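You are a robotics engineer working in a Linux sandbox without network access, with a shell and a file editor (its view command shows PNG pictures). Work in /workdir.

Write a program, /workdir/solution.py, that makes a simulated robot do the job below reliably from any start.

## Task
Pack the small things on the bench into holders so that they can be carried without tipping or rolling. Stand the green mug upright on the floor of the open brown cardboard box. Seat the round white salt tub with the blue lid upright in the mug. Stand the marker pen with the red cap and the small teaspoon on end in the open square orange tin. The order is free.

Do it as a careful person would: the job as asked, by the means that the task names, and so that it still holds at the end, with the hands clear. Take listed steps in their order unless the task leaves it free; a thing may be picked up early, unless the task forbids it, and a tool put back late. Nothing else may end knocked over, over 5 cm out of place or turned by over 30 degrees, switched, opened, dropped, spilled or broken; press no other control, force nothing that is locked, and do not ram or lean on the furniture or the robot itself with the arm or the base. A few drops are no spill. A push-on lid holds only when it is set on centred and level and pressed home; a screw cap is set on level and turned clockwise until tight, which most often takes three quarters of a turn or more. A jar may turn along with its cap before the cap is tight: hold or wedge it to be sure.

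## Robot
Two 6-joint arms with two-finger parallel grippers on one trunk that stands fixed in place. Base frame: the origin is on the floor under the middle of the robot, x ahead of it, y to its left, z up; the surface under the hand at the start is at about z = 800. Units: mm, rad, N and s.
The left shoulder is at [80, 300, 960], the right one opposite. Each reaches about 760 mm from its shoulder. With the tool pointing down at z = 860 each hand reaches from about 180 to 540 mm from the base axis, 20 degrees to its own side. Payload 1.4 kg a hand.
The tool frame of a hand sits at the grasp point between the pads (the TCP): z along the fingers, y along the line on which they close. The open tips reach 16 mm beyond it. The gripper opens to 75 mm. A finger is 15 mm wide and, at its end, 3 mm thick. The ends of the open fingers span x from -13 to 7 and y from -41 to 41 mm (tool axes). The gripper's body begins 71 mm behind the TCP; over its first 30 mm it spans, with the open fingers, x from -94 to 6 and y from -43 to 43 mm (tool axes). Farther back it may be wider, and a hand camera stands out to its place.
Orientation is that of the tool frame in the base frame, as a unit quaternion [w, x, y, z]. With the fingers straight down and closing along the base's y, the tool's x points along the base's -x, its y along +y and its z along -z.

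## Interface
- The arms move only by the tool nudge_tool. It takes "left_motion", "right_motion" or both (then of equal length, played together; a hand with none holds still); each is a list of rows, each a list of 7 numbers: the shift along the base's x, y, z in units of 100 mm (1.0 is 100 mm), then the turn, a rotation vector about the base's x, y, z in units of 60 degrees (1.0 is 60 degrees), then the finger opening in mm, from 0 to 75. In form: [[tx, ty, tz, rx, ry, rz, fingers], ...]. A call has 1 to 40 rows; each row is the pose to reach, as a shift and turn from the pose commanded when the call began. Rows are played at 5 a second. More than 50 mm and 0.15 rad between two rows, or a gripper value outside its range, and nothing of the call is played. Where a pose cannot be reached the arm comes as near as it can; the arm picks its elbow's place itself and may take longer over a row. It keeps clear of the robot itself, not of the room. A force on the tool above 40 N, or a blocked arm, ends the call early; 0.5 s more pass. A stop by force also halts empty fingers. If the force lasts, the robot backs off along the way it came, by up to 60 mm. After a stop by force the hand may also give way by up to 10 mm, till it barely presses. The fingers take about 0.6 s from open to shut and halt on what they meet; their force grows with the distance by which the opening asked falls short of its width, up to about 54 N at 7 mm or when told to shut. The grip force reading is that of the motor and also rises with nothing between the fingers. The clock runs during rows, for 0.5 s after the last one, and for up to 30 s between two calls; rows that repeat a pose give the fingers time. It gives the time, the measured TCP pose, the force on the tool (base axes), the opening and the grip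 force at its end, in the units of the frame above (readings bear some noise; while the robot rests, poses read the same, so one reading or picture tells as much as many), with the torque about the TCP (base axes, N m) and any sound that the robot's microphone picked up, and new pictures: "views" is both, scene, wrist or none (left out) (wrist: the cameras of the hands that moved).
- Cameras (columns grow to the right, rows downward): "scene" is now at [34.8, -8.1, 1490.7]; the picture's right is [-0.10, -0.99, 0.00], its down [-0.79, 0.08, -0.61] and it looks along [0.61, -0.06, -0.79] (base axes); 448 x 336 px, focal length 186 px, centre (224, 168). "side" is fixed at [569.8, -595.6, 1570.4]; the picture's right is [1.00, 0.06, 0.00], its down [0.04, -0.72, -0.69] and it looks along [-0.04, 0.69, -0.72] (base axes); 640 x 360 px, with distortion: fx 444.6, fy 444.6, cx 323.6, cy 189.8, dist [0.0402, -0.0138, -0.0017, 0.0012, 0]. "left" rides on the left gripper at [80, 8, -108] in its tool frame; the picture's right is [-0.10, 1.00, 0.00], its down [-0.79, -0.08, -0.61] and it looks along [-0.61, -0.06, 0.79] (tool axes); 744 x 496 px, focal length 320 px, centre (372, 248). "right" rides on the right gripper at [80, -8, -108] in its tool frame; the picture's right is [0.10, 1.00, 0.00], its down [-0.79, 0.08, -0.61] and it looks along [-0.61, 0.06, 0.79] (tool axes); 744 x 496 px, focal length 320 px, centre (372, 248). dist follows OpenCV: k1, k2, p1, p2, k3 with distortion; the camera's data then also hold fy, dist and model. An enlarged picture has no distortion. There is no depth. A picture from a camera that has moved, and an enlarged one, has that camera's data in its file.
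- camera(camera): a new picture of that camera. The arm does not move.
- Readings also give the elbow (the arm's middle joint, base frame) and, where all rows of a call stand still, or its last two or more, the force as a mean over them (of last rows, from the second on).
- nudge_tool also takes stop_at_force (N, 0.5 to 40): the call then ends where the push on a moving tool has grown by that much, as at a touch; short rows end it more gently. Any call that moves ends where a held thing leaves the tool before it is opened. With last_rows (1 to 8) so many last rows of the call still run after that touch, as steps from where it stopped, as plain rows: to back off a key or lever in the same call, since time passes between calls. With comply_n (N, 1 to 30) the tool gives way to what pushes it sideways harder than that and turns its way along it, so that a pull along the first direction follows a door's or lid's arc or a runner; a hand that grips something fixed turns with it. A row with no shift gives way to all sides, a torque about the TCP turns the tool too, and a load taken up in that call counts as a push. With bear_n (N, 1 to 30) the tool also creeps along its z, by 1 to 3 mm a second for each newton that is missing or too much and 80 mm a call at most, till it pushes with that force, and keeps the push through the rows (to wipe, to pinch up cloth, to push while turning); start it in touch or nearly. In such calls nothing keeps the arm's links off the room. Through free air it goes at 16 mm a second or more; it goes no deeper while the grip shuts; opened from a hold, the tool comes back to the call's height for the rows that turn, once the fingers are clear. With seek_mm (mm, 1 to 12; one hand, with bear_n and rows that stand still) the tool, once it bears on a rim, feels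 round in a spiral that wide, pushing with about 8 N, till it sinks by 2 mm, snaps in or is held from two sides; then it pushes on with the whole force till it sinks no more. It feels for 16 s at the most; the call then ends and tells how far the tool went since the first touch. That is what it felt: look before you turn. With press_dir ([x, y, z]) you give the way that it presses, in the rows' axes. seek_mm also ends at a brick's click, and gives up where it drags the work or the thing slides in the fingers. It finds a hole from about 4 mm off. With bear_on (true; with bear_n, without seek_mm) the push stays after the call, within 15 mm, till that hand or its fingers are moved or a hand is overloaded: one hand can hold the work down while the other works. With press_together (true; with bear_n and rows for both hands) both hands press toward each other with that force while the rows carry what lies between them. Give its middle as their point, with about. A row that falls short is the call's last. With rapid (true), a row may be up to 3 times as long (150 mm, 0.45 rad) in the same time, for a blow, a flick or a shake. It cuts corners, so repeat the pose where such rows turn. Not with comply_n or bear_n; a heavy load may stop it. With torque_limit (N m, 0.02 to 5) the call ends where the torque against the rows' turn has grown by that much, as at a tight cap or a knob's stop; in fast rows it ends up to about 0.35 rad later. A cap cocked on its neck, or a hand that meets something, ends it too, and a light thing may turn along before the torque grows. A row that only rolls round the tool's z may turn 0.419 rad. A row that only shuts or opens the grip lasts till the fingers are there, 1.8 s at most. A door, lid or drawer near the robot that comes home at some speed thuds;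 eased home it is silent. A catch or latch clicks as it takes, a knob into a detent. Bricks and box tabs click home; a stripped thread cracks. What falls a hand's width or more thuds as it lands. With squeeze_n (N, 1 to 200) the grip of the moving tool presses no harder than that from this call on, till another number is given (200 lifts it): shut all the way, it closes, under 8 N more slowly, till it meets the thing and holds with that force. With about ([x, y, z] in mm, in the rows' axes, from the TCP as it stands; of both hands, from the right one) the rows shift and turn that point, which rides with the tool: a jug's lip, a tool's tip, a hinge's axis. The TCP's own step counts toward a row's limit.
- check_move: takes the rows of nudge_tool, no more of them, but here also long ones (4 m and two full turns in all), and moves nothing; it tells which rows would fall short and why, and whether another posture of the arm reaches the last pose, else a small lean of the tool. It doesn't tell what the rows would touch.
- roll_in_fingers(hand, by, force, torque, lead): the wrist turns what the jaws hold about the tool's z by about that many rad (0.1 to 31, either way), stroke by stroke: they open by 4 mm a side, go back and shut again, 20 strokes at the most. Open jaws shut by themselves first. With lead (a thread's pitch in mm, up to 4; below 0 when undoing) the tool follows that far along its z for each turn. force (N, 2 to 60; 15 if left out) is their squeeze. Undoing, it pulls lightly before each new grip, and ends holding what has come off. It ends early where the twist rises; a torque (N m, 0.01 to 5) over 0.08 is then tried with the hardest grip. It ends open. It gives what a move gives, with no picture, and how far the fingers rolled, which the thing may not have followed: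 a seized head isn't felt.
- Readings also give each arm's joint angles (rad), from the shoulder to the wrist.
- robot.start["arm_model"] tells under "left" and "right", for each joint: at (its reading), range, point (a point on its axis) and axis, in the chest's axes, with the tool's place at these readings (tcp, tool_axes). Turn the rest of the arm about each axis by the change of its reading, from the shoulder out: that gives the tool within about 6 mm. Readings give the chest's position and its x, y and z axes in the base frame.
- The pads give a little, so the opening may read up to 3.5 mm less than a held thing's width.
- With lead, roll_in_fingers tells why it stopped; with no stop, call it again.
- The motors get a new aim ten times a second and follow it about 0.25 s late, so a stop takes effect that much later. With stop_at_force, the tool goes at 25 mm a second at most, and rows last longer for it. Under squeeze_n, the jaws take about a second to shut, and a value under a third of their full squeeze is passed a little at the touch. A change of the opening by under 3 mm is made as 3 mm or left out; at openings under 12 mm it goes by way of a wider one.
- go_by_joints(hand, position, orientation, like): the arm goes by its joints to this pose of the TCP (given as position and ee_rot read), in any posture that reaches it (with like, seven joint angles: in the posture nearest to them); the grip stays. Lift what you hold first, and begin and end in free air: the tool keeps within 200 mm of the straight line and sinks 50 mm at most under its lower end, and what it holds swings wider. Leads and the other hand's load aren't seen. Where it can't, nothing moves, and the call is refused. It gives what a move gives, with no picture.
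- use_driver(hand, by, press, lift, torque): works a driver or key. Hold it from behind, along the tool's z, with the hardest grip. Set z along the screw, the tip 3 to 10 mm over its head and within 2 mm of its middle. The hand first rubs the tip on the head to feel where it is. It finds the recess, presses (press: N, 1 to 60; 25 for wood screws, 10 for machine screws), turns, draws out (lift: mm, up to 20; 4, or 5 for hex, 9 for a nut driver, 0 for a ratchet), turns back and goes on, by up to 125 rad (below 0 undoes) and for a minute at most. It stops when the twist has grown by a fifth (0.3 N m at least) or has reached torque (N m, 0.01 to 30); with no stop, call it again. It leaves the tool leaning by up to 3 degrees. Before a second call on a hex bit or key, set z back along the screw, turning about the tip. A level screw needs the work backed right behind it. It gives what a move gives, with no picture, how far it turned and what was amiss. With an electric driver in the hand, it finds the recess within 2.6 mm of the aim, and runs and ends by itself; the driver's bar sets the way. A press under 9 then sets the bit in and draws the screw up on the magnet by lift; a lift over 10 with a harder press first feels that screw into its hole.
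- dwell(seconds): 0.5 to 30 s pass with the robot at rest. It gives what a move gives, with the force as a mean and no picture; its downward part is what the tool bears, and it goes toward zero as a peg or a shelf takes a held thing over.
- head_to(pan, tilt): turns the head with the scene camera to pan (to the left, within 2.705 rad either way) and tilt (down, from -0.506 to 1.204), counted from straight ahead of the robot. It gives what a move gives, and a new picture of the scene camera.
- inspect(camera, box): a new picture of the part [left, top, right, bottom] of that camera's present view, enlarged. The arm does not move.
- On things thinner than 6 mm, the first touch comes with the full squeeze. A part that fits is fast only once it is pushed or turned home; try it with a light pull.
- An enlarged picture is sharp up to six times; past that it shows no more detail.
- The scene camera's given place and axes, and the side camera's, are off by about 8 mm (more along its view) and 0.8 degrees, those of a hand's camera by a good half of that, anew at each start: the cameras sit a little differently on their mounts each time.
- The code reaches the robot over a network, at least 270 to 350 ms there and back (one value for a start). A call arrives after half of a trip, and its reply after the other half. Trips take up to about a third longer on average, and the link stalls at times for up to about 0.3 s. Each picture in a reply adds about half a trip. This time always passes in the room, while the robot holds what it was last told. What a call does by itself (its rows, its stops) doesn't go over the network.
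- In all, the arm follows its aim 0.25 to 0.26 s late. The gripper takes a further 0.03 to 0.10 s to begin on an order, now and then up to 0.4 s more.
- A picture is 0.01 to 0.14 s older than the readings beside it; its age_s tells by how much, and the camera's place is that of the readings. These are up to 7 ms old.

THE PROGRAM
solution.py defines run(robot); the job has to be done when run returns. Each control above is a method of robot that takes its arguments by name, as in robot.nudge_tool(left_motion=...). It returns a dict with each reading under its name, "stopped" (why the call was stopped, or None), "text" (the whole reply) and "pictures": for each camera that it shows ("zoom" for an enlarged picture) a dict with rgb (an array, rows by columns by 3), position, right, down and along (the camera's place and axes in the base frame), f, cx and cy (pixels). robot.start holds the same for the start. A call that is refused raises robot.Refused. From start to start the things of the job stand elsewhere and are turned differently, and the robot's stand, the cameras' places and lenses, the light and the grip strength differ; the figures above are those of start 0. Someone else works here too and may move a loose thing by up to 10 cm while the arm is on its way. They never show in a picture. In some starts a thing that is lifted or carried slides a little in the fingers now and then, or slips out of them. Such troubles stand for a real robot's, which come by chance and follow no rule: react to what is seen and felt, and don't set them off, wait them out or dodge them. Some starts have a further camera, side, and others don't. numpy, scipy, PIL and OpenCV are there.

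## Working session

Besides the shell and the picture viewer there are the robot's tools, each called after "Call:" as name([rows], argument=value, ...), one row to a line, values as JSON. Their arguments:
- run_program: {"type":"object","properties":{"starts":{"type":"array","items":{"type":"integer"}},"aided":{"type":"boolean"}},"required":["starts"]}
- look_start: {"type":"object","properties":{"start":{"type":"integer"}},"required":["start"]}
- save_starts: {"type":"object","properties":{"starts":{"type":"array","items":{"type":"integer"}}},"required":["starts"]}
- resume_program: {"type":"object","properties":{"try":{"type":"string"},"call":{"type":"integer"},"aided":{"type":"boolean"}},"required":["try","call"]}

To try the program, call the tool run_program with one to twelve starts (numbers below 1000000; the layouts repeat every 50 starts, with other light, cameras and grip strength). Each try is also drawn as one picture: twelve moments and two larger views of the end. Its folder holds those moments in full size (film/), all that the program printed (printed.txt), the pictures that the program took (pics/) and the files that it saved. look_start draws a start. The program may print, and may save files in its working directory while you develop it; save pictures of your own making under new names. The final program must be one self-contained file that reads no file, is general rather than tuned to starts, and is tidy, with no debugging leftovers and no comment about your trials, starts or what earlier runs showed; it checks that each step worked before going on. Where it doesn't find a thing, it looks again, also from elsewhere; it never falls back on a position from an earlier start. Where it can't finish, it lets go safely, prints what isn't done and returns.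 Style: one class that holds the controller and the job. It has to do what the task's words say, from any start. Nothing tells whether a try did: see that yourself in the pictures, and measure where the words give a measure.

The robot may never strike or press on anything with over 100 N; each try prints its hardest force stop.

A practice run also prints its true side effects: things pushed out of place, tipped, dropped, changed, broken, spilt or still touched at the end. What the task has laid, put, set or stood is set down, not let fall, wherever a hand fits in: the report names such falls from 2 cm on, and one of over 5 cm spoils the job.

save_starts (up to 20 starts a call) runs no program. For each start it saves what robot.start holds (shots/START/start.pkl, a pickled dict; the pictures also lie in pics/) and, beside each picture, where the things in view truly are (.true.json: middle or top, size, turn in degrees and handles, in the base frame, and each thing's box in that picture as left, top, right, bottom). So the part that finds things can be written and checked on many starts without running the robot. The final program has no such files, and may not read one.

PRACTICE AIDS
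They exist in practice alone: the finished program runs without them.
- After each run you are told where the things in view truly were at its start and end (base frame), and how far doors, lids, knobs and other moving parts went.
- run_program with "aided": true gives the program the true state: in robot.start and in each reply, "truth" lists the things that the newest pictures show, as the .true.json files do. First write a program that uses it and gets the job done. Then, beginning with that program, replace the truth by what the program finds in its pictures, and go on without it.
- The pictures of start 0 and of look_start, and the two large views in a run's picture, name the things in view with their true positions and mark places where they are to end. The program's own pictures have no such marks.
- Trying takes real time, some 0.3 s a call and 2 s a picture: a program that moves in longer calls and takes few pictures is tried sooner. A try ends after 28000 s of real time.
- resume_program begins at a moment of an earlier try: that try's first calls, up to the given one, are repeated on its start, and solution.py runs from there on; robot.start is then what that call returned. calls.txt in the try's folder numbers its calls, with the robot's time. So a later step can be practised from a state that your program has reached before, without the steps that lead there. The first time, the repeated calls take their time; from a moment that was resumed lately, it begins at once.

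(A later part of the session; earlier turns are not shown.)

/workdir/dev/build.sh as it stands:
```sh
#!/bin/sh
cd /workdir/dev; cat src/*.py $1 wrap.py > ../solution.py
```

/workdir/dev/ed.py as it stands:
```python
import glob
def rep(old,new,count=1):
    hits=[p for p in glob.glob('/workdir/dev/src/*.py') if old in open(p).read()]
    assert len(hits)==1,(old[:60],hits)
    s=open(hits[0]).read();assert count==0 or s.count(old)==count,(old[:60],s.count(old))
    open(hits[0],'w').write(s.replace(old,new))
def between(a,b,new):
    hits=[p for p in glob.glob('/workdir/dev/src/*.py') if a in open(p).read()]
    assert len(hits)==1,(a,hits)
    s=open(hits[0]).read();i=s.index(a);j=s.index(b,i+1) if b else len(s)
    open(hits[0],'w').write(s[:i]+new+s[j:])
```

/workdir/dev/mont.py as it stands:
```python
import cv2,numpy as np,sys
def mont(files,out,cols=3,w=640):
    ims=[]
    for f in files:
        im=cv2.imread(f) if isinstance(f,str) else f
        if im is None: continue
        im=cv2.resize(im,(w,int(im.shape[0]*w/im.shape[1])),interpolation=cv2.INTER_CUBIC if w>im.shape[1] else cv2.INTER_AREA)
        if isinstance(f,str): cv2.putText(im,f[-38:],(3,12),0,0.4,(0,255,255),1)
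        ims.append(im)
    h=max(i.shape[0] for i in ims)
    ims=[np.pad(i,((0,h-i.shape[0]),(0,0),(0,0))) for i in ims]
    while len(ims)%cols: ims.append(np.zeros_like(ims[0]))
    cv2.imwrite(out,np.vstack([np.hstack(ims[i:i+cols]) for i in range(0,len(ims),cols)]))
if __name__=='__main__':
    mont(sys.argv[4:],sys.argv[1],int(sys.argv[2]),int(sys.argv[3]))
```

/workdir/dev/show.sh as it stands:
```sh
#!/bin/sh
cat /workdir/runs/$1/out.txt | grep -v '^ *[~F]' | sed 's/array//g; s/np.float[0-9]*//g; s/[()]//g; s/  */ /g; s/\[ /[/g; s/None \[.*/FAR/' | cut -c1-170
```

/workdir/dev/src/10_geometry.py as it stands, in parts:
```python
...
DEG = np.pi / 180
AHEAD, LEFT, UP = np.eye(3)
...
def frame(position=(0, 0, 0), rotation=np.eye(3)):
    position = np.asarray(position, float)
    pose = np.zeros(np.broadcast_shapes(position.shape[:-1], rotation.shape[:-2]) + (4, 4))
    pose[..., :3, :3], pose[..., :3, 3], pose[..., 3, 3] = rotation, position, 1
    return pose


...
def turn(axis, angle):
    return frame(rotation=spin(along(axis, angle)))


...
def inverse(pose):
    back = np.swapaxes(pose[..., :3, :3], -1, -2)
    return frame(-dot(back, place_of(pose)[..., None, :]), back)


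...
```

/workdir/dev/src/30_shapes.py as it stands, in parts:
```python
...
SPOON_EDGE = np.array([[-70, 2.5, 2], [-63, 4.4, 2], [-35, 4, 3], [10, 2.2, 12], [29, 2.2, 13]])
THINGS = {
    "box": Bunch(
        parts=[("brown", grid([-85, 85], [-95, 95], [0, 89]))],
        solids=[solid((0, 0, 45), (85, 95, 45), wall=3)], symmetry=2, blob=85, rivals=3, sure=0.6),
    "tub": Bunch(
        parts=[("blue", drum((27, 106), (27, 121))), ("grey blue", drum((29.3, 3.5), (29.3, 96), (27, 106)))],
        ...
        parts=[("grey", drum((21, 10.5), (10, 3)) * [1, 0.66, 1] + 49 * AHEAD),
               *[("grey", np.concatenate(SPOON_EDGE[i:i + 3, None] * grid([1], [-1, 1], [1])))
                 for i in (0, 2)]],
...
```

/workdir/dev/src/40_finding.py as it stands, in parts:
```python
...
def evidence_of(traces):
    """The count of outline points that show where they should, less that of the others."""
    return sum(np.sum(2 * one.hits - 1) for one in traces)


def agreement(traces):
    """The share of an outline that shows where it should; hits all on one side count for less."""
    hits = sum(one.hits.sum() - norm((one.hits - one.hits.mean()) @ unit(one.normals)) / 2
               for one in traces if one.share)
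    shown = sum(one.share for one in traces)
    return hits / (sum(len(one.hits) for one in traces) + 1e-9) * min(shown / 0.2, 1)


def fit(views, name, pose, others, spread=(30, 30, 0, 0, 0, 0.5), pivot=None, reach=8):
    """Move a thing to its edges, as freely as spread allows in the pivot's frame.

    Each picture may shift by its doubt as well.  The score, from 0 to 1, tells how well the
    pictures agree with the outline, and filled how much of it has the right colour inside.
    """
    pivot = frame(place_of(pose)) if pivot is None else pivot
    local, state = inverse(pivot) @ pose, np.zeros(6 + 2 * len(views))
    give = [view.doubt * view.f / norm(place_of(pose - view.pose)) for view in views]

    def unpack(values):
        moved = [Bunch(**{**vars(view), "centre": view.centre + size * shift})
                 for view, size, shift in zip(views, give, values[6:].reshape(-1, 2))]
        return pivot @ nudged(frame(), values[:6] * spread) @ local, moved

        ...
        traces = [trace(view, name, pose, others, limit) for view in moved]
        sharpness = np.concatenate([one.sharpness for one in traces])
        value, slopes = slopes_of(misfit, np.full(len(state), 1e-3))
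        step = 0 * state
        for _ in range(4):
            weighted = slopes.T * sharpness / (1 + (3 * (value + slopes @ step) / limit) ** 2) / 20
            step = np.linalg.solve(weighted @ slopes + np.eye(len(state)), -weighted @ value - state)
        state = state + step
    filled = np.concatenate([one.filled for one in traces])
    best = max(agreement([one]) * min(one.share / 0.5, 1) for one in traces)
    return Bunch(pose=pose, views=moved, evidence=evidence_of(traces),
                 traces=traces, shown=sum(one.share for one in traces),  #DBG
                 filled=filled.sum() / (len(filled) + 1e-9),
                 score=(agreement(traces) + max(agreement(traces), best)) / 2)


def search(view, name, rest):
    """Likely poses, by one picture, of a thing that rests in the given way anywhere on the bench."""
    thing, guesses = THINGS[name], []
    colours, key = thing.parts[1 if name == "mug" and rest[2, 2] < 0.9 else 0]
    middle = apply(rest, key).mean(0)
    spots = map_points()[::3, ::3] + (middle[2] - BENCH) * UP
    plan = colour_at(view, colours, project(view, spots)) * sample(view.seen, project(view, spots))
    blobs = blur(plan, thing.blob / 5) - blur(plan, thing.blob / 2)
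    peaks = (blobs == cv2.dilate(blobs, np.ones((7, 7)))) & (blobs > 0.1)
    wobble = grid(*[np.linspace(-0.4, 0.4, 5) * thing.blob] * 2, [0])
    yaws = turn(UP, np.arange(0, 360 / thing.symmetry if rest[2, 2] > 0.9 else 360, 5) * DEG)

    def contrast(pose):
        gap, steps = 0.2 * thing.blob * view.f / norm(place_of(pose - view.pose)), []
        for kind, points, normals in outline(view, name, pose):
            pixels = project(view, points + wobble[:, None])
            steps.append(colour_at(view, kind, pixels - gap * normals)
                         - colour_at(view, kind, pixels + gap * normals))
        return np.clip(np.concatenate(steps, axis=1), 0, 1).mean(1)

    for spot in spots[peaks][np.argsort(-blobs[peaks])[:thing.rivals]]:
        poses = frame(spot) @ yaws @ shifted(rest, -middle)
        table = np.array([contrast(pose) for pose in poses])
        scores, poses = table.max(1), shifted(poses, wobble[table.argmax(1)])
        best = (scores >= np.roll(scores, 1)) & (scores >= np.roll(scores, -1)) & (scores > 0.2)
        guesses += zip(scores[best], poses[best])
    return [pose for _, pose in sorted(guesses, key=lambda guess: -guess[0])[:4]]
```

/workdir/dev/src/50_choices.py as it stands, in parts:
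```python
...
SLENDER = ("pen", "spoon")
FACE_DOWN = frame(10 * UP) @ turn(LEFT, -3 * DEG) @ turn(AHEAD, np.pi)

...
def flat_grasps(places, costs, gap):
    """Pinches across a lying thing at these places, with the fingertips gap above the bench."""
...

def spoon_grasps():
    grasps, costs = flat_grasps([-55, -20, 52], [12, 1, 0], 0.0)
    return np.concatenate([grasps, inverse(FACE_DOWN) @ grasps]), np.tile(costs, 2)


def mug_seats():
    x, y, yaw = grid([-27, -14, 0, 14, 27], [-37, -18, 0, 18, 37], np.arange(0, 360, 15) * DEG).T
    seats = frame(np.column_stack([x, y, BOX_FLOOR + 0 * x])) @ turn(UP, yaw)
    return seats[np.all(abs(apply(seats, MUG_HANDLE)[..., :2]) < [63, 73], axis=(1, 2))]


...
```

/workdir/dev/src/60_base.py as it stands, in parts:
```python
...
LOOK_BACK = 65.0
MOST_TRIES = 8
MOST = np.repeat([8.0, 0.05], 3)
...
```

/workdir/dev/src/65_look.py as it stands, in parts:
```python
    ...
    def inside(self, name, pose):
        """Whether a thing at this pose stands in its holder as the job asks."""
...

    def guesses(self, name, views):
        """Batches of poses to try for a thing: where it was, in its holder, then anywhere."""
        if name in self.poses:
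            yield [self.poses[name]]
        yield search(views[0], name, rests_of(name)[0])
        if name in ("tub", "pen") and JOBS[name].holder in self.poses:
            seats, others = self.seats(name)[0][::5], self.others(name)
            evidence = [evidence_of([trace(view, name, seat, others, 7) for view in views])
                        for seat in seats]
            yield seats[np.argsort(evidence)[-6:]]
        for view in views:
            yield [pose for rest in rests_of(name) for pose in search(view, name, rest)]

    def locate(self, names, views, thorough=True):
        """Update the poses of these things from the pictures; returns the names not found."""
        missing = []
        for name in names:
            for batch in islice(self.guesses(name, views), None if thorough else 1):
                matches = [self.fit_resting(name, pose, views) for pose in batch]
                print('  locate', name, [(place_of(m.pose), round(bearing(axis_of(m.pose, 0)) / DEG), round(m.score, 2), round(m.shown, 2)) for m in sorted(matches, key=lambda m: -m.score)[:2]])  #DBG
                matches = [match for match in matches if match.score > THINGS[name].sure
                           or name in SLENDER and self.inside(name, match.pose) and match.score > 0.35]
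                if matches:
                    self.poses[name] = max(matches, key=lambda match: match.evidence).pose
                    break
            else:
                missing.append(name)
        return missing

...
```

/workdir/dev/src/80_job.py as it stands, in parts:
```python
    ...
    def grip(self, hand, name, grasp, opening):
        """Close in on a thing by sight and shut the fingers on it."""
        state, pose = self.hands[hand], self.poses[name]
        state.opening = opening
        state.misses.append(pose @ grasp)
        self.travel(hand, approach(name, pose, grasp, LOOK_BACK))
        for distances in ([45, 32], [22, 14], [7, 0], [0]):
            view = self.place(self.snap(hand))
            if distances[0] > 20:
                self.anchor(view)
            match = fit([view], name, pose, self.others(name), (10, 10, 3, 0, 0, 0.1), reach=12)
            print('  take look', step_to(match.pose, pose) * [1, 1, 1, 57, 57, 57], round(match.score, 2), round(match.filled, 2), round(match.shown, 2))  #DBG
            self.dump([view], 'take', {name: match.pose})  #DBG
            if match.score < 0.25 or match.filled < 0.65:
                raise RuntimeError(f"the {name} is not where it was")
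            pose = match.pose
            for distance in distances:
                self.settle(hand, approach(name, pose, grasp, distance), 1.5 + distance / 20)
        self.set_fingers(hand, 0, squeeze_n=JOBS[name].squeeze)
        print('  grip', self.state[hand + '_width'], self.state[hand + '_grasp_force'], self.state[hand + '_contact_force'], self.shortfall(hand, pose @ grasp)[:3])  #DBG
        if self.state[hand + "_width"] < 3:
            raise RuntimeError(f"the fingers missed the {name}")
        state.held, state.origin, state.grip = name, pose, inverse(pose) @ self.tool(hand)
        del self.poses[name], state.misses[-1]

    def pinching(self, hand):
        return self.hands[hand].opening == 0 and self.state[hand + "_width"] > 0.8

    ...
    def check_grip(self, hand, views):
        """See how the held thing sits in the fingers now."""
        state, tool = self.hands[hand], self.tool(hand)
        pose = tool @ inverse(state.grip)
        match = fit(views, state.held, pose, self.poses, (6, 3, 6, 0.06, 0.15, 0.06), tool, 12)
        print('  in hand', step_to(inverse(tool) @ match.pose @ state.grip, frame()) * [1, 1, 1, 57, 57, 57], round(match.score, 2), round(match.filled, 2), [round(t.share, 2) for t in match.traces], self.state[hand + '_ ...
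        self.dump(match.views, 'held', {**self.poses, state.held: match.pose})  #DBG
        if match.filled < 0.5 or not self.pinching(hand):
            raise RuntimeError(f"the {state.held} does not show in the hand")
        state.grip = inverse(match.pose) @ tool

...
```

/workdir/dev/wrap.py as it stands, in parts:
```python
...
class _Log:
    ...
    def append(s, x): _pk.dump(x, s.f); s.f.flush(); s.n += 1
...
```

```bash
cd /workdir/dev && python3 - <<'E'
from ed import *
rep('FACE_DOWN = frame(10 * UP) @ turn(LEFT, -3 * DEG)','FACE_DOWN = frame(15 * UP) @ turn(LEFT, 3 * DEG)')
between('def spoon_grasps','def mug_seats','''def spoon_grasps():
    """Face up, the spoon's bowl and neck stand clear of the bench; face down, its handle does."""
    face_up, up_costs = flat_grasps([-55, -20, 52], [12, 1, 0], 0.0)
    face_down, down_costs = flat_grasps([-52, -25], [0, 0], 4.0)
    return np.concatenate([face_up, inverse(FACE_DOWN) @ face_down]), np.append(up_costs, down_costs)


''')
rep('''               *[("grey", np.concatenate(SPOON_EDGE''','''               *[("grey orange", np.concatenate(SPOON_EDGE''')
between('    filled = np.concatenate([one.filled for one in traces])','def search(','''    filled = np.concatenate([one.filled for one in traces])
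    best = max(agreement([one]) * min(one.share / 0.5, 1) for one in traces)
    score = (agreement(traces) + max(agreement(traces), best)) / 2
    return Bunch(pose=pose, views=moved, evidence=evidence_of(traces), score=score,
                 traces=traces, filled=filled.sum() / (len(filled) + 1e-9),  #DBG
                 shown=sum(one.share for one in traces),
                 present=score + filled.sum() / (len(filled) + 1e-9) > 0.8)


''')
rep('''The score, from 0 to 1, tells how well the
    pictures agree with the outline, and filled how much of it has the right colour inside.
''','''The score, from 0 to 1, tells how well the
    pictures agree with the outline, and shown how much of the outline they can see at all.
    Whether the thing is present is a milder test, which also counts the colour inside.
''')
rep('if match.score < 0.25 or match.filled < 0.65:','if not match.present:')
rep('if match.filled < 0.5 or not self.pinching(hand):','if not (match.present and self.pinching(hand)):')
rep('''                matches = [match for match in matches if match.score > THINGS[name].sure
                           or name in SLENDER and self.inside(name, match.pose) and match.score > 0.35]
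''','''                matches = [match for match in matches if self.convincing(name, match)]
''')
rep('''    def guesses(self''','''    def convincing(self, name, match):
        if self.inside(name, match.pose):
            return match.score > (0.35 if name in SLENDER else THINGS[name].sure)
        return match.score > THINGS[name].sure and match.shown > 0.45

    def guesses(self''')
rep('MOST_TRIES = 8','MOST_TRIES = 12')
E
./build.sh; ./show.sh 030_start39 | grep -v -e 'locate [bmps]' -e 'locate tub' -e 'take look' | tail -52 | cut -c1-110
```

```text
 lower [1.1 0.2 -34.9 0.3 0.1 0.1] 11.0 9.6 [-0.8, 2.0, -0.9]
 lower [0.1 -0.7 -28.1 0.6 0.3 -0.1] 11.0 6.8 [1.8, -6.6, 1.2]
 lower [0.3 0.5 -23.6 0.8 0.5 0. ] 11.0 4.5 [0.5, -0.7, 1.1]
 lower [-0. 0.6 -11.1 -0. -0.1 0.1] 11.0 12.4 [0.1, -0.9, 2.4]
 lower [-0. 0.5 -7.1 -0. -0.1 0.1] 5.6 4.0 [0.1, 0.7, 0.4]
 lower [0.6 0.3 -0.6 0. 0.1 0.1] 5.0 6.5 [0.3, -0.3, 1.7]
 lower [-0.1 0.9 2.3 0.1 0.2 0.1] 5.0 2.9 [0.8, -2.6, 2.6]
 lower [-1.2 1. 3.1 0.2 0.8 0. ] 5.0 0.8 [-1.9, 2.9, 3.0]
 lower [-1.5 0.9 3.3 0.3 1.1 -0.1] 5.0 0.2 [1.2, -3.7, 5.4]
 unloaded [437.9 -89.5 929.3]
 locate tin [[441.1, -96.8, 800. ], 37, 0.74, 2.87]
MOVE spoon right 12.1 relay [48.7 0. 17.4] 92/28/0 call 244
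 grip 27.2 33.8 [-1.8, -0.7, 1.6] [-3.3 -0.4 0.2]
 in hand [0.1 -1.6 0.6 -0.1 -0.8 -0.2] 0.97 0.94 [0.5] 27.2
 put cost 5.275209457682158
 in hand [-0. -1.3 -1.6 -0.4 -0.4 0.6] 0.91 0.66 [0.62, 0.77, 0.49] 27.2
 lower [-0.2 1.2 -25.9 -0.5 0.2 0.5] 11.0 10.3 [0.1, -0.6, 1.2]
 lower [-0.1 1. -15. -0.3 0. 0.3] 11.0 10.9 [0.1, 0.5, 2.0]
 lower [-0.3 -0.4 -7.3 -0.1 -0.2 0. ] 7.5 7.7 [-0.6, 0.0, 2.7]
 lower [-0. 0.1 -2.4 0.1 0.1 0.1] 5.0 4.8 [-1.2, 0.6, 1.3]
 lower [-1.5 0.3 -1.2 0.1 0.5 0. ] 5.0 1.1 [-0.9, 0.6, 4.6]
 lower [-1.8 0.4 -1.1 0.1 0.6 -0.2] 5.0 0.1 [-2.0, 1.1, 6.7]
 unloaded [421.3 -315.7 817.5]
 locate tin [[441.1, -96.8, 800. ], 37, 0.74, 2.82]
MOVE spoon right 4.7 [53.5 0. 16.5] 0/-7/0 call 327
 grip 26.9 37.8 [-3.3, -0.4, 0.4] [0.7 -1. -0. ]
 in hand [-0.5 -0.1 0.1 -0.1 -1. 0.3] 1.0 0.98 [0.5] 26.9
 put cost 5.571035557814088
 holder [0.1 -0.2 0. 0. 0. -0.9] 0.72 [0.84, 0.76] [[-0.1, -0. ], [-1. , 0.6]]
 in hand [0.7 0.3 -0.6 -0.1 0.8 0.1] 0.0 1.0 [0.45, 0.75, 0.5] 26.9
 lower [0.2 1.1 -140.3 0.3 -0.6 -0.1] 11.0 11.7 [0.5, -1.1, 2.5]
 lower [-1.3 0.2 -129.4 -0.1 0.1 -0.1] 11.0 10.8 [1.3, 1.2, 2.4]
 lower [-0.3 -0.8 -118.1 0.1 0.1 -0.1] 11.0 11.3 [-0.6, -0.7, 2.9]
 lower [0.7 0.1 -107.1 0.2 -0. 0. ] 11.0 10.9 [1.3, -0.3, 1.6]
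 lower [0.6 -0.3 -96. 0.1 -0. -0.1] 11.0 11.0 [0.2, -0.9, 1.3]
 lower [0. -0.4 -84.7 0.1 -0. -0.1] 11.0 11.2 [0.8, -0.8, 2.2]
 lower [-0.8 -0.2 -73.8 -0.1 -0.1 0.4] 11.0 10.8 [0.8, -0.1, 3.0]
 lower [-0.4 0.5 -63.2 -0.1 0.2 0.1] 11.0 10.5 [-0.3, 0.7, 1.1]
 lower [0. -0. -51.1 -0. 0.1 0.2] 11.0 12.0 [-0.8, -0.2, 1.9]
 lower [-0.2 -0.7 -40.5 -0.1 -0.1 -0.2] 11.0 10.5 [0.9, 0.3, 2.4]
 lower [0.1 -0.5 -29.7 -0.1 -0.1 -0.2] 11.0 10.7 [-1.1, 0.6, 2.1]
 lower [1.2 0.1 -18.3 -0. 0. 0.2] 11.0 11.3 [0.6, 0.2, 2.5]
 lower [0.2 -0.1 -8.3 0. -0.2 -0.1] 9.1 9.9 [-1.3, 0.2, 2.2]
 lower [-0.8 -0.7 -4.3 0. -0.1 -0.1] 5.0 3.9 [0.8, 1.9, 2.6]
 lower [0. 0.1 0.8 -0. 0. 0.1] 5.0 5.0 [-0.4, 1.6, 4.8]
 lower [0.1 -0.1 5.7 -0. 0. 0.1] 5.0 4.8 [-0.3, 0.2, 2.1]
 lower [-2. -1.1 6.7 -0.4 1. -0. ] 5.0 0.9 [-0.3, -0.2, 2.5]
 lower [-2.2 -1.2 7. -0.6 1.3 -0.1] 5.0 0.3 [1.0, 0.8, 5.2]
 unloaded [416.1 -95.6 922.6]
 locate tin [[441. , -96.9, 800. ], 37, 0.75, 2.66]
All is packed.
cpu 87.37522232799999 MB 391
```

```bash
cd /workdir/dev && for s in 39 131; do ./show.sh 030_start$s | grep -v -e 'locate [bmps]' -e 'locate tub' -e 'take look' | awk '/MOVE pen/{buf=""} /MOVE spoon/{if(!d){printf "%s", buf; d=1}} {buf=buf $0 "\n"}' | cut -c1-100; done; ls /workdir/runs/030_start39 | grep held; ls /workdir/runs/030_start131 | grep held | tail -9
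```

```text
MOVE pen left 11.8 [61. 0. 18.1] -81/42/0 call 179
 grip 19.2 28.4 [-1.8, 1.5, 2.4] [-0.9 0.3 0.5]
 in hand [-0.5 -0.1 -0.1 -0.1 -0. -0.2] 1.0 0.99 [0.33] 19.2
 put cost 8.710569454834364
 holder [1.3 2.6 0. 0. 0. 1.9] 0.79 [0.0, 0.8] [[0., 0.], [0.3, -1.6]]
 in hand [1.1 0.2 -1. -0.3 0.2 -0.3] 0.67 0.9 [0.0, 0.82, 0.33] 19.2
 lower [-0.1 0.6 -117. 0.2 0.3 -0.1] 11.0 11.0 [3.7, -8.3, 3.1]
 lower [0.5 -0.7 -107.5 -0. 0.1 -0. ] 11.0 9.5 [3.7, -7.1, 1.6]
 lower [0.8 -0.3 -96. -0.1 0.1 -0.1] 11.0 11.5 [2.5, -6.4, 2.3]
 lower [0.6 0.5 -85.1 -0. 0.1 -0. ] 11.0 11.0 [4.3, -7.8, 1.9]
 lower [0.3 0.3 -74.8 0.1 0.1 -0. ] 11.0 10.3 [4.0, -8.8, 1.3]
 lower [0.1 -0.6 -63.6 0. 0.1 -0.2] 11.0 11.2 [2.8, -6.4, 1.3]
 lower [0.4 -0.1 -53.4 0.1 0.2 -0.1] 11.0 10.2 [1.8, -4.4, 1.0]
 lower [-0.6 -0.2 -44.5 0.4 0.1 0. ] 11.0 8.9 [3.5, -9.7, 0.5]
 lower [1.1 0.2 -34.9 0.3 0.1 0.1] 11.0 9.6 [-0.8, 2.0, -0.9]
 lower [0.1 -0.7 -28.1 0.6 0.3 -0.1] 11.0 6.8 [1.8, -6.6, 1.2]
 lower [0.3 0.5 -23.6 0.8 0.5 0. ] 11.0 4.5 [0.5, -0.7, 1.1]
 lower [-0. 0.6 -11.1 -0. -0.1 0.1] 11.0 12.4 [0.1, -0.9, 2.4]
 lower [-0. 0.5 -7.1 -0. -0.1 0.1] 5.6 4.0 [0.1, 0.7, 0.4]
 lower [0.6 0.3 -0.6 0. 0.1 0.1] 5.0 6.5 [0.3, -0.3, 1.7]
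 lower [-0.1 0.9 2.3 0.1 0.2 0.1] 5.0 2.9 [0.8, -2.6, 2.6]
 lower [-1.2 1. 3.1 0.2 0.8 0. ] 5.0 0.8 [-1.9, 2.9, 3.0]
 lower [-1.5 0.9 3.3 0.3 1.1 -0.1] 5.0 0.2 [1.2, -3.7, 5.4]
 unloaded [437.9 -89.5 929.3]
 locate tin [[441.1, -96.8, 800. ], 37, 0.74, 2.87]
MOVE pen left 1.9 [-57.5 0. 18. ] 68/-7/0 call 357
 grip 16.0 26.6 [0.4, 1.1, 1.7] [0.9 -0.8 0.6]
 in hand [0.5 0.8 0.2 -0.2 0.3 -0.2] 0.98 0.98 [0.42] 16.0
 put cost 0.35085592670080146
 holder [-0.6 0.2 0. 0. 0. -0.7] 0.82 [0.8, 0.83] [[-0. , 0.1], [-1.6, 0.7]]
 in hand [-1.3 -0.2 -0.4 0. -0. 0.6] 0.6 0.92 [0.21, 0.7, 0.5] 16.0
 lower [-0.5 -0.5 -118.7 -0.5 0.2 -0.1] 11.0 10.9 [0.4, -0.4, 2.2]
 lower [-0.5 0.1 -107.5 0. 0.1 -0.2] 11.0 11.1 [0.6, 0.4, 2.3]
 lower [0.1 0.3 -95.7 -0.1 -0. -0.1] 11.0 11.7 [-0.2, 0.1, 2.4]
 lower [0.1 0.4 -85.4 -0.1 0. -0.1] 11.0 10.2 [-1.1, 0.3, 2.3]
 lower [-0.5 -0.2 -73.6 -0.1 -0.1 0.1] 11.0 11.7 [-1.0, 0.3, 2.2]
 lower [0.5 0.4 -63.2 0.3 0.2 0.1] 11.0 10.3 [1.6, -0.5, 1.7]
 lower [0.6 0. -51.4 0.1 0.1 0.2] 11.0 11.7 [-3.5, 5.1, 0.4]
 lower [-0.9 0.5 -41.5 0.1 -0. 0.1] 11.0 9.8 [-0.6, 0.3, 1.7]
 lower [-0.2 0.6 -29.1 -0.1 -0.1 0.1] 11.0 12.3 [-0.6, -0.3, 1.9]
 lower [0.7 0.7 -18.3 -0.1 -0.2 0.1] 11.0 10.7 [-2.9, 2.4, 2.5]
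 lower [0.5 0.8 -9.7 -0.1 -0.2 0.1] 9.2 8.5 [-0.7, 0.0, 3.3]
 lower [-0.6 0. -5.1 0.1 0.1 0.1] 5.0 4.6 [0.2, -0.2, 1.9]
 lower [-0.9 0.3 0.8 0. 0.1 -0. ] 5.0 5.9 [2.1, -1.6, 1.6]
 lower [-0.6 0.3 1.5 0.5 0.4 -0. ] 5.0 0.7 [0.2, 0.1, 2.8]
 lower [-1.2 0.2 1.7 0.6 0.6 -0.1] 5.0 0.2 [-1.4, 0.5, 1.8]
 unloaded [517.6 -119.1 928.6]
 locate tin [[522.7, -122.9, 800. ], 80, 0.7, 2.83]
v0087_held_left.jpg
v0096_held_left.jpg
v0096_held_right.jpg
v0096_held_scene.jpg
v0146_held_left.jpg
v0153_held_left.jpg
v0153_held_right.jpg
v0153_held_scene.jpg
v0205_held_left.jpg
v0213_held_left.jpg
v0213_held_right.jpg
v0213_held_scene.jpg
v0269_held_right.jpg
v0276_held_left.jpg
v0276_held_right.jpg
v0276_held_scene.jpg
v0350_held_right.jpg
v0357_held_left.jpg
v0357_held_right.jpg
v0357_held_scene.jpg
v0302_held_scene.jpg
v0377_held_left.jpg
v0385_held_left.jpg
v0385_held_right.jpg
v0385_held_scene.jpg
v0456_held_left.jpg
v0466_held_left.jpg
v0466_held_right.jpg
v0466_held_scene.jpg
```

```bash
cd /workdir/dev && ./show.sh 030_start131 | grep -v -e 'locate [bmps]' -e 'locate tub' -e 'take look' | tail -27 | cut -c1-100; R=/workdir/runs/030_start131; python3 mont.py /tmp/m.jpg 3 600 $R/v0466_held_left.jpg $R/v0466_held_right.jpg $R/v0466_held_scene.jpg
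```

```text
 in hand [-0.6 1. 0.9 -0.1 -0.4 -0. ] 0.82 0.92 [0.57] 27.6
 put cost 7.173041451649116
 holder [-0.5 0.4 0. 0. 0. -0.7] 0.62 [0.42, 0.78] [[-0. , 0.1], [-1.2, 0.7]]
 in hand [1.5 0.4 -1.3 0.6 1. -0.7] 0.0 1.0 [0.3, 0.76, 0.55] 27.6
 lower [-0.1 -1.3 -139.4 -0.1 -0.6 0.3] 11.0 8.7 [3.6, -4.9, 2.0]
 lower [-0.2 -1.8 -128.8 0.3 -0.2 0.1] 11.0 10.6 [4.3, -4.0, 0.7]
 lower [0.2 -1.4 -118.5 0.1 0.1 0.2] 11.0 10.3 [5.3, -4.5, 0.5]
 lower [-0.7 -1.4 -112.9 0.2 0.4 -0.2] 11.0 5.6 [5.4, -5.0, 1.4]
 lower [-0.1 -1.1 -104.8 0.4 0.6 -0.2] 11.0 8.1 [1.4, -0.9, 0.9]
 lower [0.5 -0.8 -101.3 0.4 0.7 -0.2] 11.0 3.5 [0.0, 0.0, 2.4]
 lower [0.9 -1. -93.2 0.2 0.4 0.1] 11.0 8.0 [-0.1, -0.4, 2.0]
 lower [0.3 0.2 -80.5 -0. 0.1 -0. ] 11.0 12.6 [-1.7, 1.7, 1.1]
 lower [0.4 -1.4 -68.8 -0. 0. -0.1] 11.0 11.6 [-4.6, 4.8, 0.6]
 lower [-0.9 1.4 -59.1 0.1 0.2 0.1] 11.0 9.7 [0.0, -0.1, 1.9]
 lower [-0.1 0.5 -47.2 0.1 -0.1 -0.1] 11.0 11.8 [1.6, -1.1, 2.2]
 lower [0.4 0. -38. 0.1 -0.1 -0.1] 11.0 9.1 [-2.7, 2.3, 1.5]
 lower [0. 0.1 -25. 0.1 -0.1 -0.1] 11.0 12.9 [0.1, -0.6, 1.7]
 lower [-0.1 0.2 -14.2 -0.2 0. -0. ] 11.0 10.7 [3.1, -1.8, 1.1]
 lower [-0.8 0.9 -10.4 -0.2 0.2 -0. ] 7.1 3.8 [-0.2, 0.4, 2.1]
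 lower [0.1 0. -5.2 0.1 0.1 0. ] 5.2 5.1 [-0.8, -0.2, 2.3]
 lower [-0.7 0.2 -1.3 0.2 0.2 -0. ] 5.0 3.9 [-0.8, 0.0, 2.7]
 lower [0.6 1. 4.1 0.2 0.2 -0. ] 5.0 5.4 [1.0, -0.3, 4.2]
 lower [-0.5 -0.3 8.2 0.2 0. 0.1] 5.0 4.1 [0.2, 0.0, 1.9]
 unloaded [530.6 -136.2 921.6]
 locate tin [[526.8, -129.2, 800. ], 75, 0.75, 2.7]
All is packed.
cpu 89.261880937 MB 385
```

View /tmp/m.jpg

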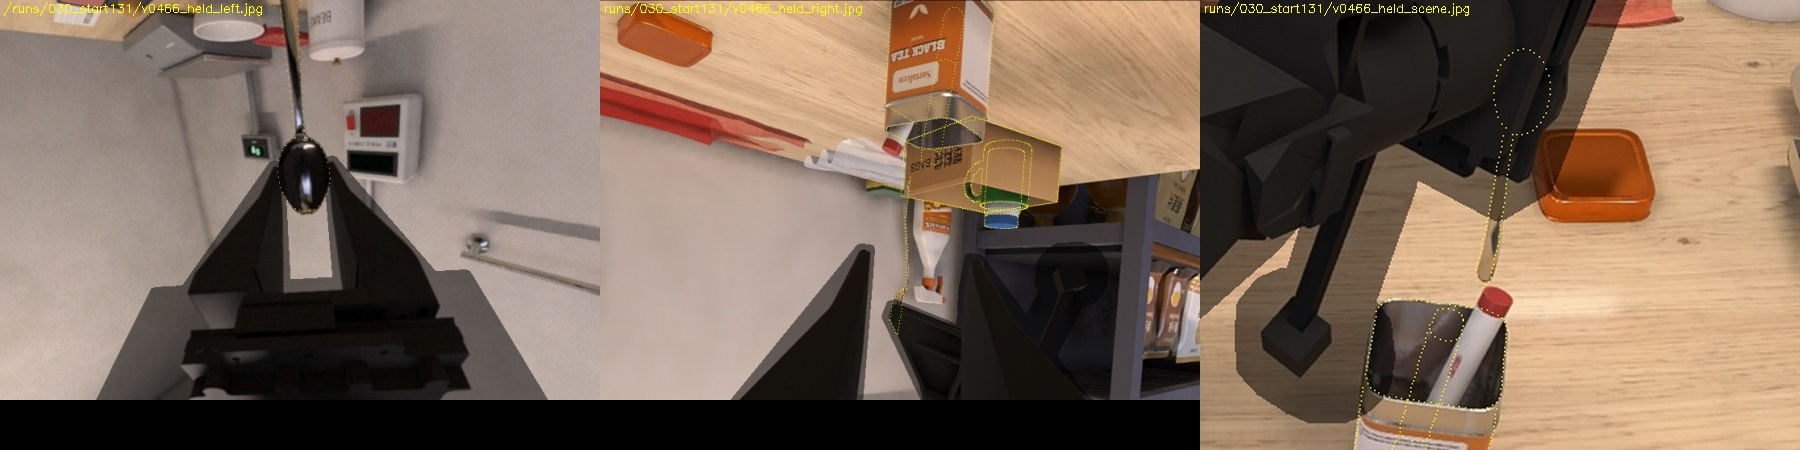

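Call:
run_program(starts=[103,120,101,102,104,106,112,113,100])

```text
start 103: the program ran to its end; ended at 579 s after 422 calls; force stops 0; side effects: none; picture: runs/031_start103/film.png
truly, at the start (base frame, mm): mug middle [763.0, -5.0, 847.0], turned -154.0 degrees; bag box top [590.0, 336.0, 804.0], turned 74.0 degrees; salt tub middle [412.0, 265.0, 861.0], turned 122.0 degrees; marker pen middle [396.0, 27.0, 809.0], turned -42.0 degrees; black tea tin middle [540.0, -98.0, 856.0], turned 117.0 degrees; teaspoon middle [457.0, -234.0, 807.0], turned -37.0 degrees; box for folded bags middle [590.0, 336.0, 845.0], turned 74.0 degrees; rubber stamp middle [680.0, -490.0, 839.0], turned -90.0 degrees; right packing bench drawer middle [673.0, -528.0, 672.0], slid to 0.0 (shut 0.0, open 620.0); flour scoop middle [810.0, -345.0, 821.0], turned 0.0 degrees; ink pad middle [690.0, -620.0, 808.0], turned -90.0 degrees; left packing bench drawer middle [673.0, 188.0, 672.0], slid to 0.0 (shut 0.0, open 620.0)
truly, at the end (base frame, mm): mug middle [602.0, 327.0, 851.0], turned -65.0 degrees; bag box top [590.0, 336.0, 804.0], turned 74.0 degrees; salt tub middle [597.0, 343.0, 872.0], turned 127.0 degrees; marker pen middle [553.0, -103.0, 870.0], turned -15.0 degrees; black tea tin middle [540.0, -97.0, 856.0], turned 118.0 degrees; teaspoon middle [558.0, -84.0, 874.0], turned -30.0 degrees; box for folded bags middle [590.0, 336.0, 845.0], turned 74.0 degrees
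truly, parts that move: right packing bench drawer slides from 0 (shut) to 620 (open) mm: 0 at the start, 0 to 0 on the way, 0 at the end; left packing bench drawer slides from 0 (shut) to 620 (open) mm: 0 at the start, 0 to 0 on the way, 0 at the end

start 120: the program ran to its end; ended at 699 s after 540 calls; force stops 0; side effects: none; picture: runs/031_start120/film.png
truly, at the start (base frame, mm): mug middle [752.0, -69.0, 847.0], turned 90.0 degrees; bag box top [738.0, 298.0, 804.0], turned 154.0 degrees; salt tub middle [517.0, 250.0, 861.0], turned -80.0 degrees; marker pen middle [415.0, 104.0, 809.0], turned 9.0 degrees; black tea tin middle [661.0, -219.0, 856.0], turned -4.0 degrees; teaspoon middle [514.0, -281.0, 807.0], turned -158.0 degrees; box for folded bags middle [738.0, 298.0, 845.0], turned 154.0 degrees; rubber stamp middle [680.0, -590.0, 839.0], turned -90.0 degrees; left packing bench drawer middle [673.0, 88.0, 672.0], slid to 0.0 (shut 0.0, open 620.0); flour scoop middle [810.0, -445.0, 821.0], turned 0.0 degrees; lid middle [830.0, -280.0, 809.0], turned -90.0 degrees
truly, at the end (base frame, mm): mug middle [722.0, 319.0, 851.0], turned 71.0 degrees; bag box top [738.0, 298.0, 804.0], turned 154.0 degrees; salt tub middle [718.0, 302.0, 872.0], turned -73.0 degrees; marker pen middle [671.0, -234.0, 871.0], turned 127.0 degrees; black tea tin middle [658.0, -219.0, 856.0], turned -3.0 degrees; teaspoon middle [657.0, -221.0, 863.0], turned 50.0 degrees
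truly, parts that move: left packing bench drawer slides from 0 (shut) to 620 (open) mm: 0 at the start, 0 to 0 on the way, 0 at the end; spray bottle trigger turns from 0 (shut) to 20 (open) degrees: -0 at the start, -0 to -0 on the way, -0 at the end; right packing bench drawer slides from 0 (shut) to 620 (open) mm: 0 at the start, 0 to 0 on the way, 0 at the end

start 101: the program ran to its end; ended at 440 s after 371 calls; force stops 0; side effects: none; picture: runs/031_start101/film.png
truly, at the start (base frame, mm): mug middle [590.0, -24.0, 847.0], turned 139.0 degrees; bag box top [579.0, 283.0, 804.0], turned -167.0 degrees; salt tub middle [409.0, 190.0, 861.0], turned 130.0 degrees; marker pen middle [407.0, 55.0, 809.0], turned -137.0 degrees; black tea tin middle [479.0, -209.0, 856.0], turned 165.0 degrees; teaspoon middle [368.0, -256.0, 807.0], turned 116.0 degrees; box for folded bags middle [579.0, 283.0, 845.0], turned -167.0 degrees; rubber stamp middle [580.0, -540.0, 839.0], turned -90.0 degrees; left packing bench drawer middle [573.0, 138.0, 672.0], slid to 0.0 (shut 0.0, open 620.0); flour scoop middle [710.0, -395.0, 821.0], turned 0.0 degrees; lid middle [730.0, -230.0, 809.0], turned -90.0 degrees; ink pad middle [590.0, -670.0, 808.0], turned -90.0 degrees
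truly, at the end (base frame, mm): mug middle [578.0, 287.0, 851.0], turned 179.0 degrees; bag box top [579.0, 283.0, 804.0], turned -167.0 degrees; salt tub middle [599.0, 285.0, 872.0], turned 143.0 degrees; marker pen middle [488.0, -221.0, 870.0], turned 116.0 degrees; black tea tin middle [479.0, -209.0, 856.0], turned 165.0 degrees; teaspoon middle [477.0, -210.0, 862.0], turned 30.0 degrees; box for folded bags middle [579.0, 283.0, 845.0], turned -167.0 degrees; rubber stamp middle [580.0, -540.0, 839.0], turned -90.0 degrees
truly, parts that move: left packing bench drawer slides from 0 (shut) to 620 (open) mm: 0 at the start, 0 to 0 on the way, 0 at the end; price checker switch turns from -7 (shut) to 7 (open) degrees: -7 at the start, -7 to -7 on the way, -7 at the end

start 102: the program ran to its end; ended at 514 s after 391 calls; force stops 0; side effects: none; picture: runs/031_start102/film.png
truly, at the start (base frame, mm): mug middle [722.0, -10.0, 847.0], turned -39.0 degrees; bag box top [748.0, 195.0, 804.0], turned -92.0 degrees; salt tub middle [384.0, 176.0, 861.0], turned 99.0 degrees; marker pen middle [546.0, 74.0, 809.0], turned 43.0 degrees; black tea tin middle [498.0, -88.0, 856.0], turned -171.0 degrees; teaspoon middle [401.0, -301.0, 807.0], turned 13.0 degrees; box for folded bags middle [748.0, 195.0, 845.0], turned -92.0 degrees; rubber stamp middle [680.0, -590.0, 839.0], turned -90.0 degrees; left packing bench drawer middle [673.0, 88.0, 672.0], slid to 0.0 (shut 0.0, open 620.0); flour scoop middle [810.0, -445.0, 821.0], turned 0.0 degrees; lid middle [830.0, -280.0, 809.0], turned -90.0 degrees
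truly, at the end (base frame, mm): mug middle [724.0, 208.0, 851.0], turned 7.0 degrees; bag box top [748.0, 195.0, 804.0], turned -92.0 degrees; salt tub middle [709.0, 206.0, 872.0], turned 87.0 degrees; marker pen middle [511.0, -96.0, 870.0], turned 147.0 degrees; black tea tin middle [498.0, -88.0, 856.0], turned -171.0 degrees; teaspoon middle [478.0, -106.0, 872.0], turned -162.0 degrees
truly, parts that move: left packing bench drawer slides from 0 (shut) to 620 (open) mm: 0 at the start, 0 to 0 on the way, 0 at the end; right packing bench drawer slides from 0 (shut) to 620 (open) mm: 0 at the start, 0 to 0 on the way, 0 at the end

start 104: the program ran to its end; ended at 490 s after 394 calls; force stops 0; side effects: none; picture: runs/031_start104/film.png
truly, at the start (base frame, mm): mug middle [727.0, -73.0, 847.0], turned 27.0 degrees; bag box top [629.0, 219.0, 804.0], turned 5.0 degrees; salt tub middle [445.0, 186.0, 861.0], turned -144.0 degrees; marker pen middle [337.0, 76.0, 809.0], turned -115.0 degrees; black tea tin middle [443.0, 17.0, 856.0], turned 42.0 degrees; teaspoon middle [510.0, -238.0, 807.0], turned -95.0 degrees; box for folded bags middle [629.0, 219.0, 845.0], turned 5.0 degrees; rubber stamp middle [630.0, -540.0, 839.0], turned -90.0 degrees; left packing bench drawer middle [623.0, 138.0, 672.0], slid to 0.0 (shut 0.0, open 620.0); flour scoop middle [760.0, -395.0, 821.0], turned 0.0 degrees; lid middle [780.0, -230.0, 809.0], turned -90.0 degrees; right packing bench drawer middle [623.0, -578.0, 672.0], slid to 0.0 (shut 0.0, open 620.0); ink pad middle [640.0, -670.0, 808.0], turned -90.0 degrees
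truly, at the end (base frame, mm): mug middle [625.0, 249.0, 851.0], turned 49.0 degrees; bag box top [629.0, 219.0, 804.0], turned 5.0 degrees; salt tub middle [617.0, 235.0, 872.0], turned -140.0 degrees; marker pen middle [447.0, 15.0, 872.0], turned -109.0 degrees; black tea tin middle [443.0, 17.0, 856.0], turned 42.0 degrees; teaspoon middle [605.0, -200.0, 807.0], turned -92.0 degrees; box for folded bags middle [629.0, 219.0, 845.0], turned 5.0 degrees; rubber stamp middle [630.0, -540.0, 839.0], turned -90.0 degrees
truly, parts that move: left packing bench drawer slides from 0 (shut) to 620 (open) mm: 0 at the start, 0 to 0 on the way, 0 at the end; right packing bench drawer slides from 0 (shut) to 620 (open) mm: 0 at the start, 0 to 0 on the way, 0 at the end; price checker switch turns from -7 (shut) to 7 (open) degrees: -7 at the start, -7 to -7 on the way, -7 at the end

start 106: the program ran to its end; ended at 404 s after 313 calls; force stops 0; side effects: none; picture: runs/031_start106/film.png
truly, at the start (base frame, mm): mug middle [529.0, -71.0, 847.0], turned 176.0 degrees; bag box top [541.0, 161.0, 804.0], turned -1.0 degrees; salt tub middle [399.0, 206.0, 861.0], turned 179.0 degrees; marker pen middle [324.0, -137.0, 809.0], turned 116.0 degrees; black tea tin middle [533.0, -201.0, 856.0], turned -4.0 degrees; teaspoon middle [289.0, -346.0, 807.0], turned -77.0 degrees; box for folded bags middle [541.0, 161.0, 845.0], turned -1.0 degrees; lid middle [730.0, -280.0, 809.0], turned -90.0 degrees; rubber stamp middle [580.0, -590.0, 839.0], turned -90.0 degrees; left packing bench drawer middle [573.0, 88.0, 672.0], slid to 0.0 (shut 0.0, open 620.0)
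truly, at the end (base frame, mm): mug middle [544.0, 149.0, 851.0], turned -152.0 degrees; bag box top [541.0, 161.0, 804.0], turned -1.0 degrees; salt tub middle [564.0, 156.0, 872.0], turned -180.0 degrees; marker pen middle [544.0, -194.0, 870.0], turned 43.0 degrees; black tea tin middle [533.0, -201.0, 856.0], turned -5.0 degrees; teaspoon middle [554.0, -210.0, 873.0], turned 48.0 degrees; box for folded bags middle [541.0, 161.0, 845.0], turned -1.0 degrees; rubber stamp middle [580.0, -590.0, 839.0], turned -90.0 degrees
truly, parts that move: left packing bench drawer slides from 0 (shut) to 620 (open) mm: 0 at the start, 0 to 0 on the way, 0 at the end; price checker switch turns from -7 (shut) to 7 (open) degrees: -7 at the start, -7 to -7 on the way, -7 at the end; right packing bench drawer slides from 0 (shut) to 620 (open) mm: 0 at the start, 0 to 0 on the way, 0 at the end

start 112: the program ran to its end; ended at 502 s after 361 calls; force stops 0; side effects: none; picture: runs/031_start112/film.png
truly, at the start (base frame, mm): mug middle [603.0, 105.0, 847.0], turned 63.0 degrees; bag box top [547.0, 287.0, 804.0], turned -1.0 degrees; salt tub middle [353.0, 156.0, 861.0], turned -31.0 degrees; marker pen middle [368.0, -55.0, 809.0], turned -65.0 degrees; black tea tin middle [532.0, -234.0, 856.0], turned -69.0 degrees; teaspoon middle [394.0, -176.0, 807.0], turned -1.0 degrees; box for folded bags middle [547.0, 287.0, 845.0], turned -1.0 degrees; rubber stamp middle [630.0, -540.0, 839.0], turned -90.0 degrees; left packing bench drawer middle [623.0, 138.0, 672.0], slid to 0.0 (shut 0.0, open 620.0); flour scoop middle [760.0, -395.0, 821.0], turned 0.0 degrees; lid middle [780.0, -230.0, 809.0], turned -90.0 degrees; right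 packing bench drawer middle [623.0, -578.0, 672.0], slid to 0.0 (shut 0.0, open 620.0); ink pad middle [640.0, -670.0, 808.0], turned -90.0 degrees
truly, at the end (base frame, mm): mug middle [579.0, 303.0, 851.0], turned 85.0 degrees; bag box top [547.0, 287.0, 804.0], turned -2.0 degrees; salt tub middle [582.0, 286.0, 872.0], turned -12.0 degrees; marker pen middle [551.0, -239.0, 872.0], turned 162.0 degrees; black tea tin middle [532.0, -234.0, 856.0], turned -68.0 degrees; teaspoon middle [525.0, -235.0, 866.0], turned -49.0 degrees; box for folded bags middle [547.0, 287.0, 845.0], turned -2.0 degrees; rubber stamp middle [630.0, -540.0, 839.0], turned -90.0 degrees
truly, parts that move: left packing bench drawer slides from 0 (shut) to 620 (open) mm: 0 at the start, 0 to 0 on the way, 0 at the end; right packing bench drawer slides from 0 (shut) to 620 (open) mm: 0 at the start, 0 to 0 on the way, 0 at the end

start 113: the program ran to its end; ended at 496 s after 381 calls; force stops 0; side effects: none; picture: runs/031_start113/film.png
truly, at the start (base frame, mm): mug middle [701.0, -76.0, 847.0], turned 43.0 degrees; bag box top [686.0, 193.0, 804.0], turned -114.0 degrees; salt tub middle [443.0, 123.0, 861.0], turned -81.0 degrees; marker pen middle [369.0, -101.0, 809.0], turned -133.0 degrees; black tea tin middle [508.0, -115.0, 856.0], turned -92.0 degrees; teaspoon middle [450.0, -340.0, 807.0], turned 43.0 degrees; box for folded bags middle [686.0, 193.0, 845.0], turned -114.0 degrees; lid middle [730.0, -280.0, 809.0], turned -90.0 degrees; rubber stamp middle [580.0, -590.0, 839.0], turned -90.0 degrees; left packing bench drawer middle [573.0, 88.0, 672.0], slid to 0.0 (shut 0.0, open 620.0); right packing bench drawer middle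 [573.0, -628.0, 672.0], slid to 0.0 (shut 0.0, open 620.0)
truly, at the end (base frame, mm): mug middle [657.0, 220.0, 851.0], turned 80.0 degrees; bag box top [686.0, 193.0, 804.0], turned -114.0 degrees; salt tub middle [657.0, 201.0, 872.0], turned -62.0 degrees; marker pen middle [517.0, -105.0, 870.0], turned -134.0 degrees; black tea tin middle [507.0, -115.0, 856.0], turned -91.0 degrees; teaspoon middle [496.0, -111.0, 866.0], turned -118.0 degrees; rubber stamp middle [580.0, -590.0, 839.0], turned -90.0 degrees
truly, parts that move: left packing bench drawer slides from 0 (shut) to 620 (open) mm: 0 at the start, 0 to 0 on the way, 0 at the end; right packing bench drawer slides from 0 (shut) to 620 (open) mm: 0 at the start, 0 to 0 on the way, 0 at the end; price checker switch turns from -7 (shut) to 7 (open) degrees: -7 at the start, -7 to -7 on the way, -7 at the end

start 100: the program ran to its end; ended at 535 s after 430 calls; force stops 0; side effects: none; picture: runs/031_start100/film.png
truly, at the start (base frame, mm): mug middle [713.0, -25.0, 847.0], turned 79.0 degrees; bag box top [719.0, 260.0, 804.0], turned -63.0 degrees; salt tub middle [417.0, 206.0, 861.0], turned 164.0 degrees; marker pen middle [508.0, 200.0, 809.0], turned 112.0 degrees; black tea tin middle [438.0, -27.0, 856.0], turned 5.0 degrees; teaspoon middle [620.0, -196.0, 807.0], turned -168.0 degrees; box for folded bags middle [719.0, 260.0, 845.0], turned -63.0 degrees; rubber stamp middle [680.0, -490.0, 839.0], turned -90.0 degrees; left packing bench drawer middle [673.0, 188.0, 672.0], slid to 0.0 (shut 0.0, open 620.0); right packing bench drawer middle [673.0, -528.0, 672.0], slid to 0.0 (shut 0.0, open 620.0); flour scoop middle [810.0, -345.0,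 821.0], turned 0.0 degrees; ink pad middle [690.0, -620.0, 808.0], turned -90.0 degrees
truly, at the end (base frame, mm): mug middle [710.0, 291.0, 851.0], turned 65.0 degrees; bag box top [719.0, 260.0, 804.0], turned -63.0 degrees; salt tub middle [706.0, 275.0, 872.0], turned 162.0 degrees; marker pen middle [449.0, -37.0, 870.0], turned -38.0 degrees; black tea tin middle [439.0, -26.0, 856.0], turned 6.0 degrees; teaspoon middle [457.0, -14.0, 871.0], turned -76.0 degrees
truly, parts that move: left packing bench drawer slides from 0 (shut) to 620 (open) mm: 0 at the start, 0 to 0 on the way, 0 at the end; right packing bench drawer slides from 0 (shut) to 620 (open) mm: 0 at the start, 0 to 0 on the way, 0 at the end; price checker switch turns from -7 (shut) to 7 (open) degrees: -7 at the start, -7 to -7 on the way, -7 at the end
```

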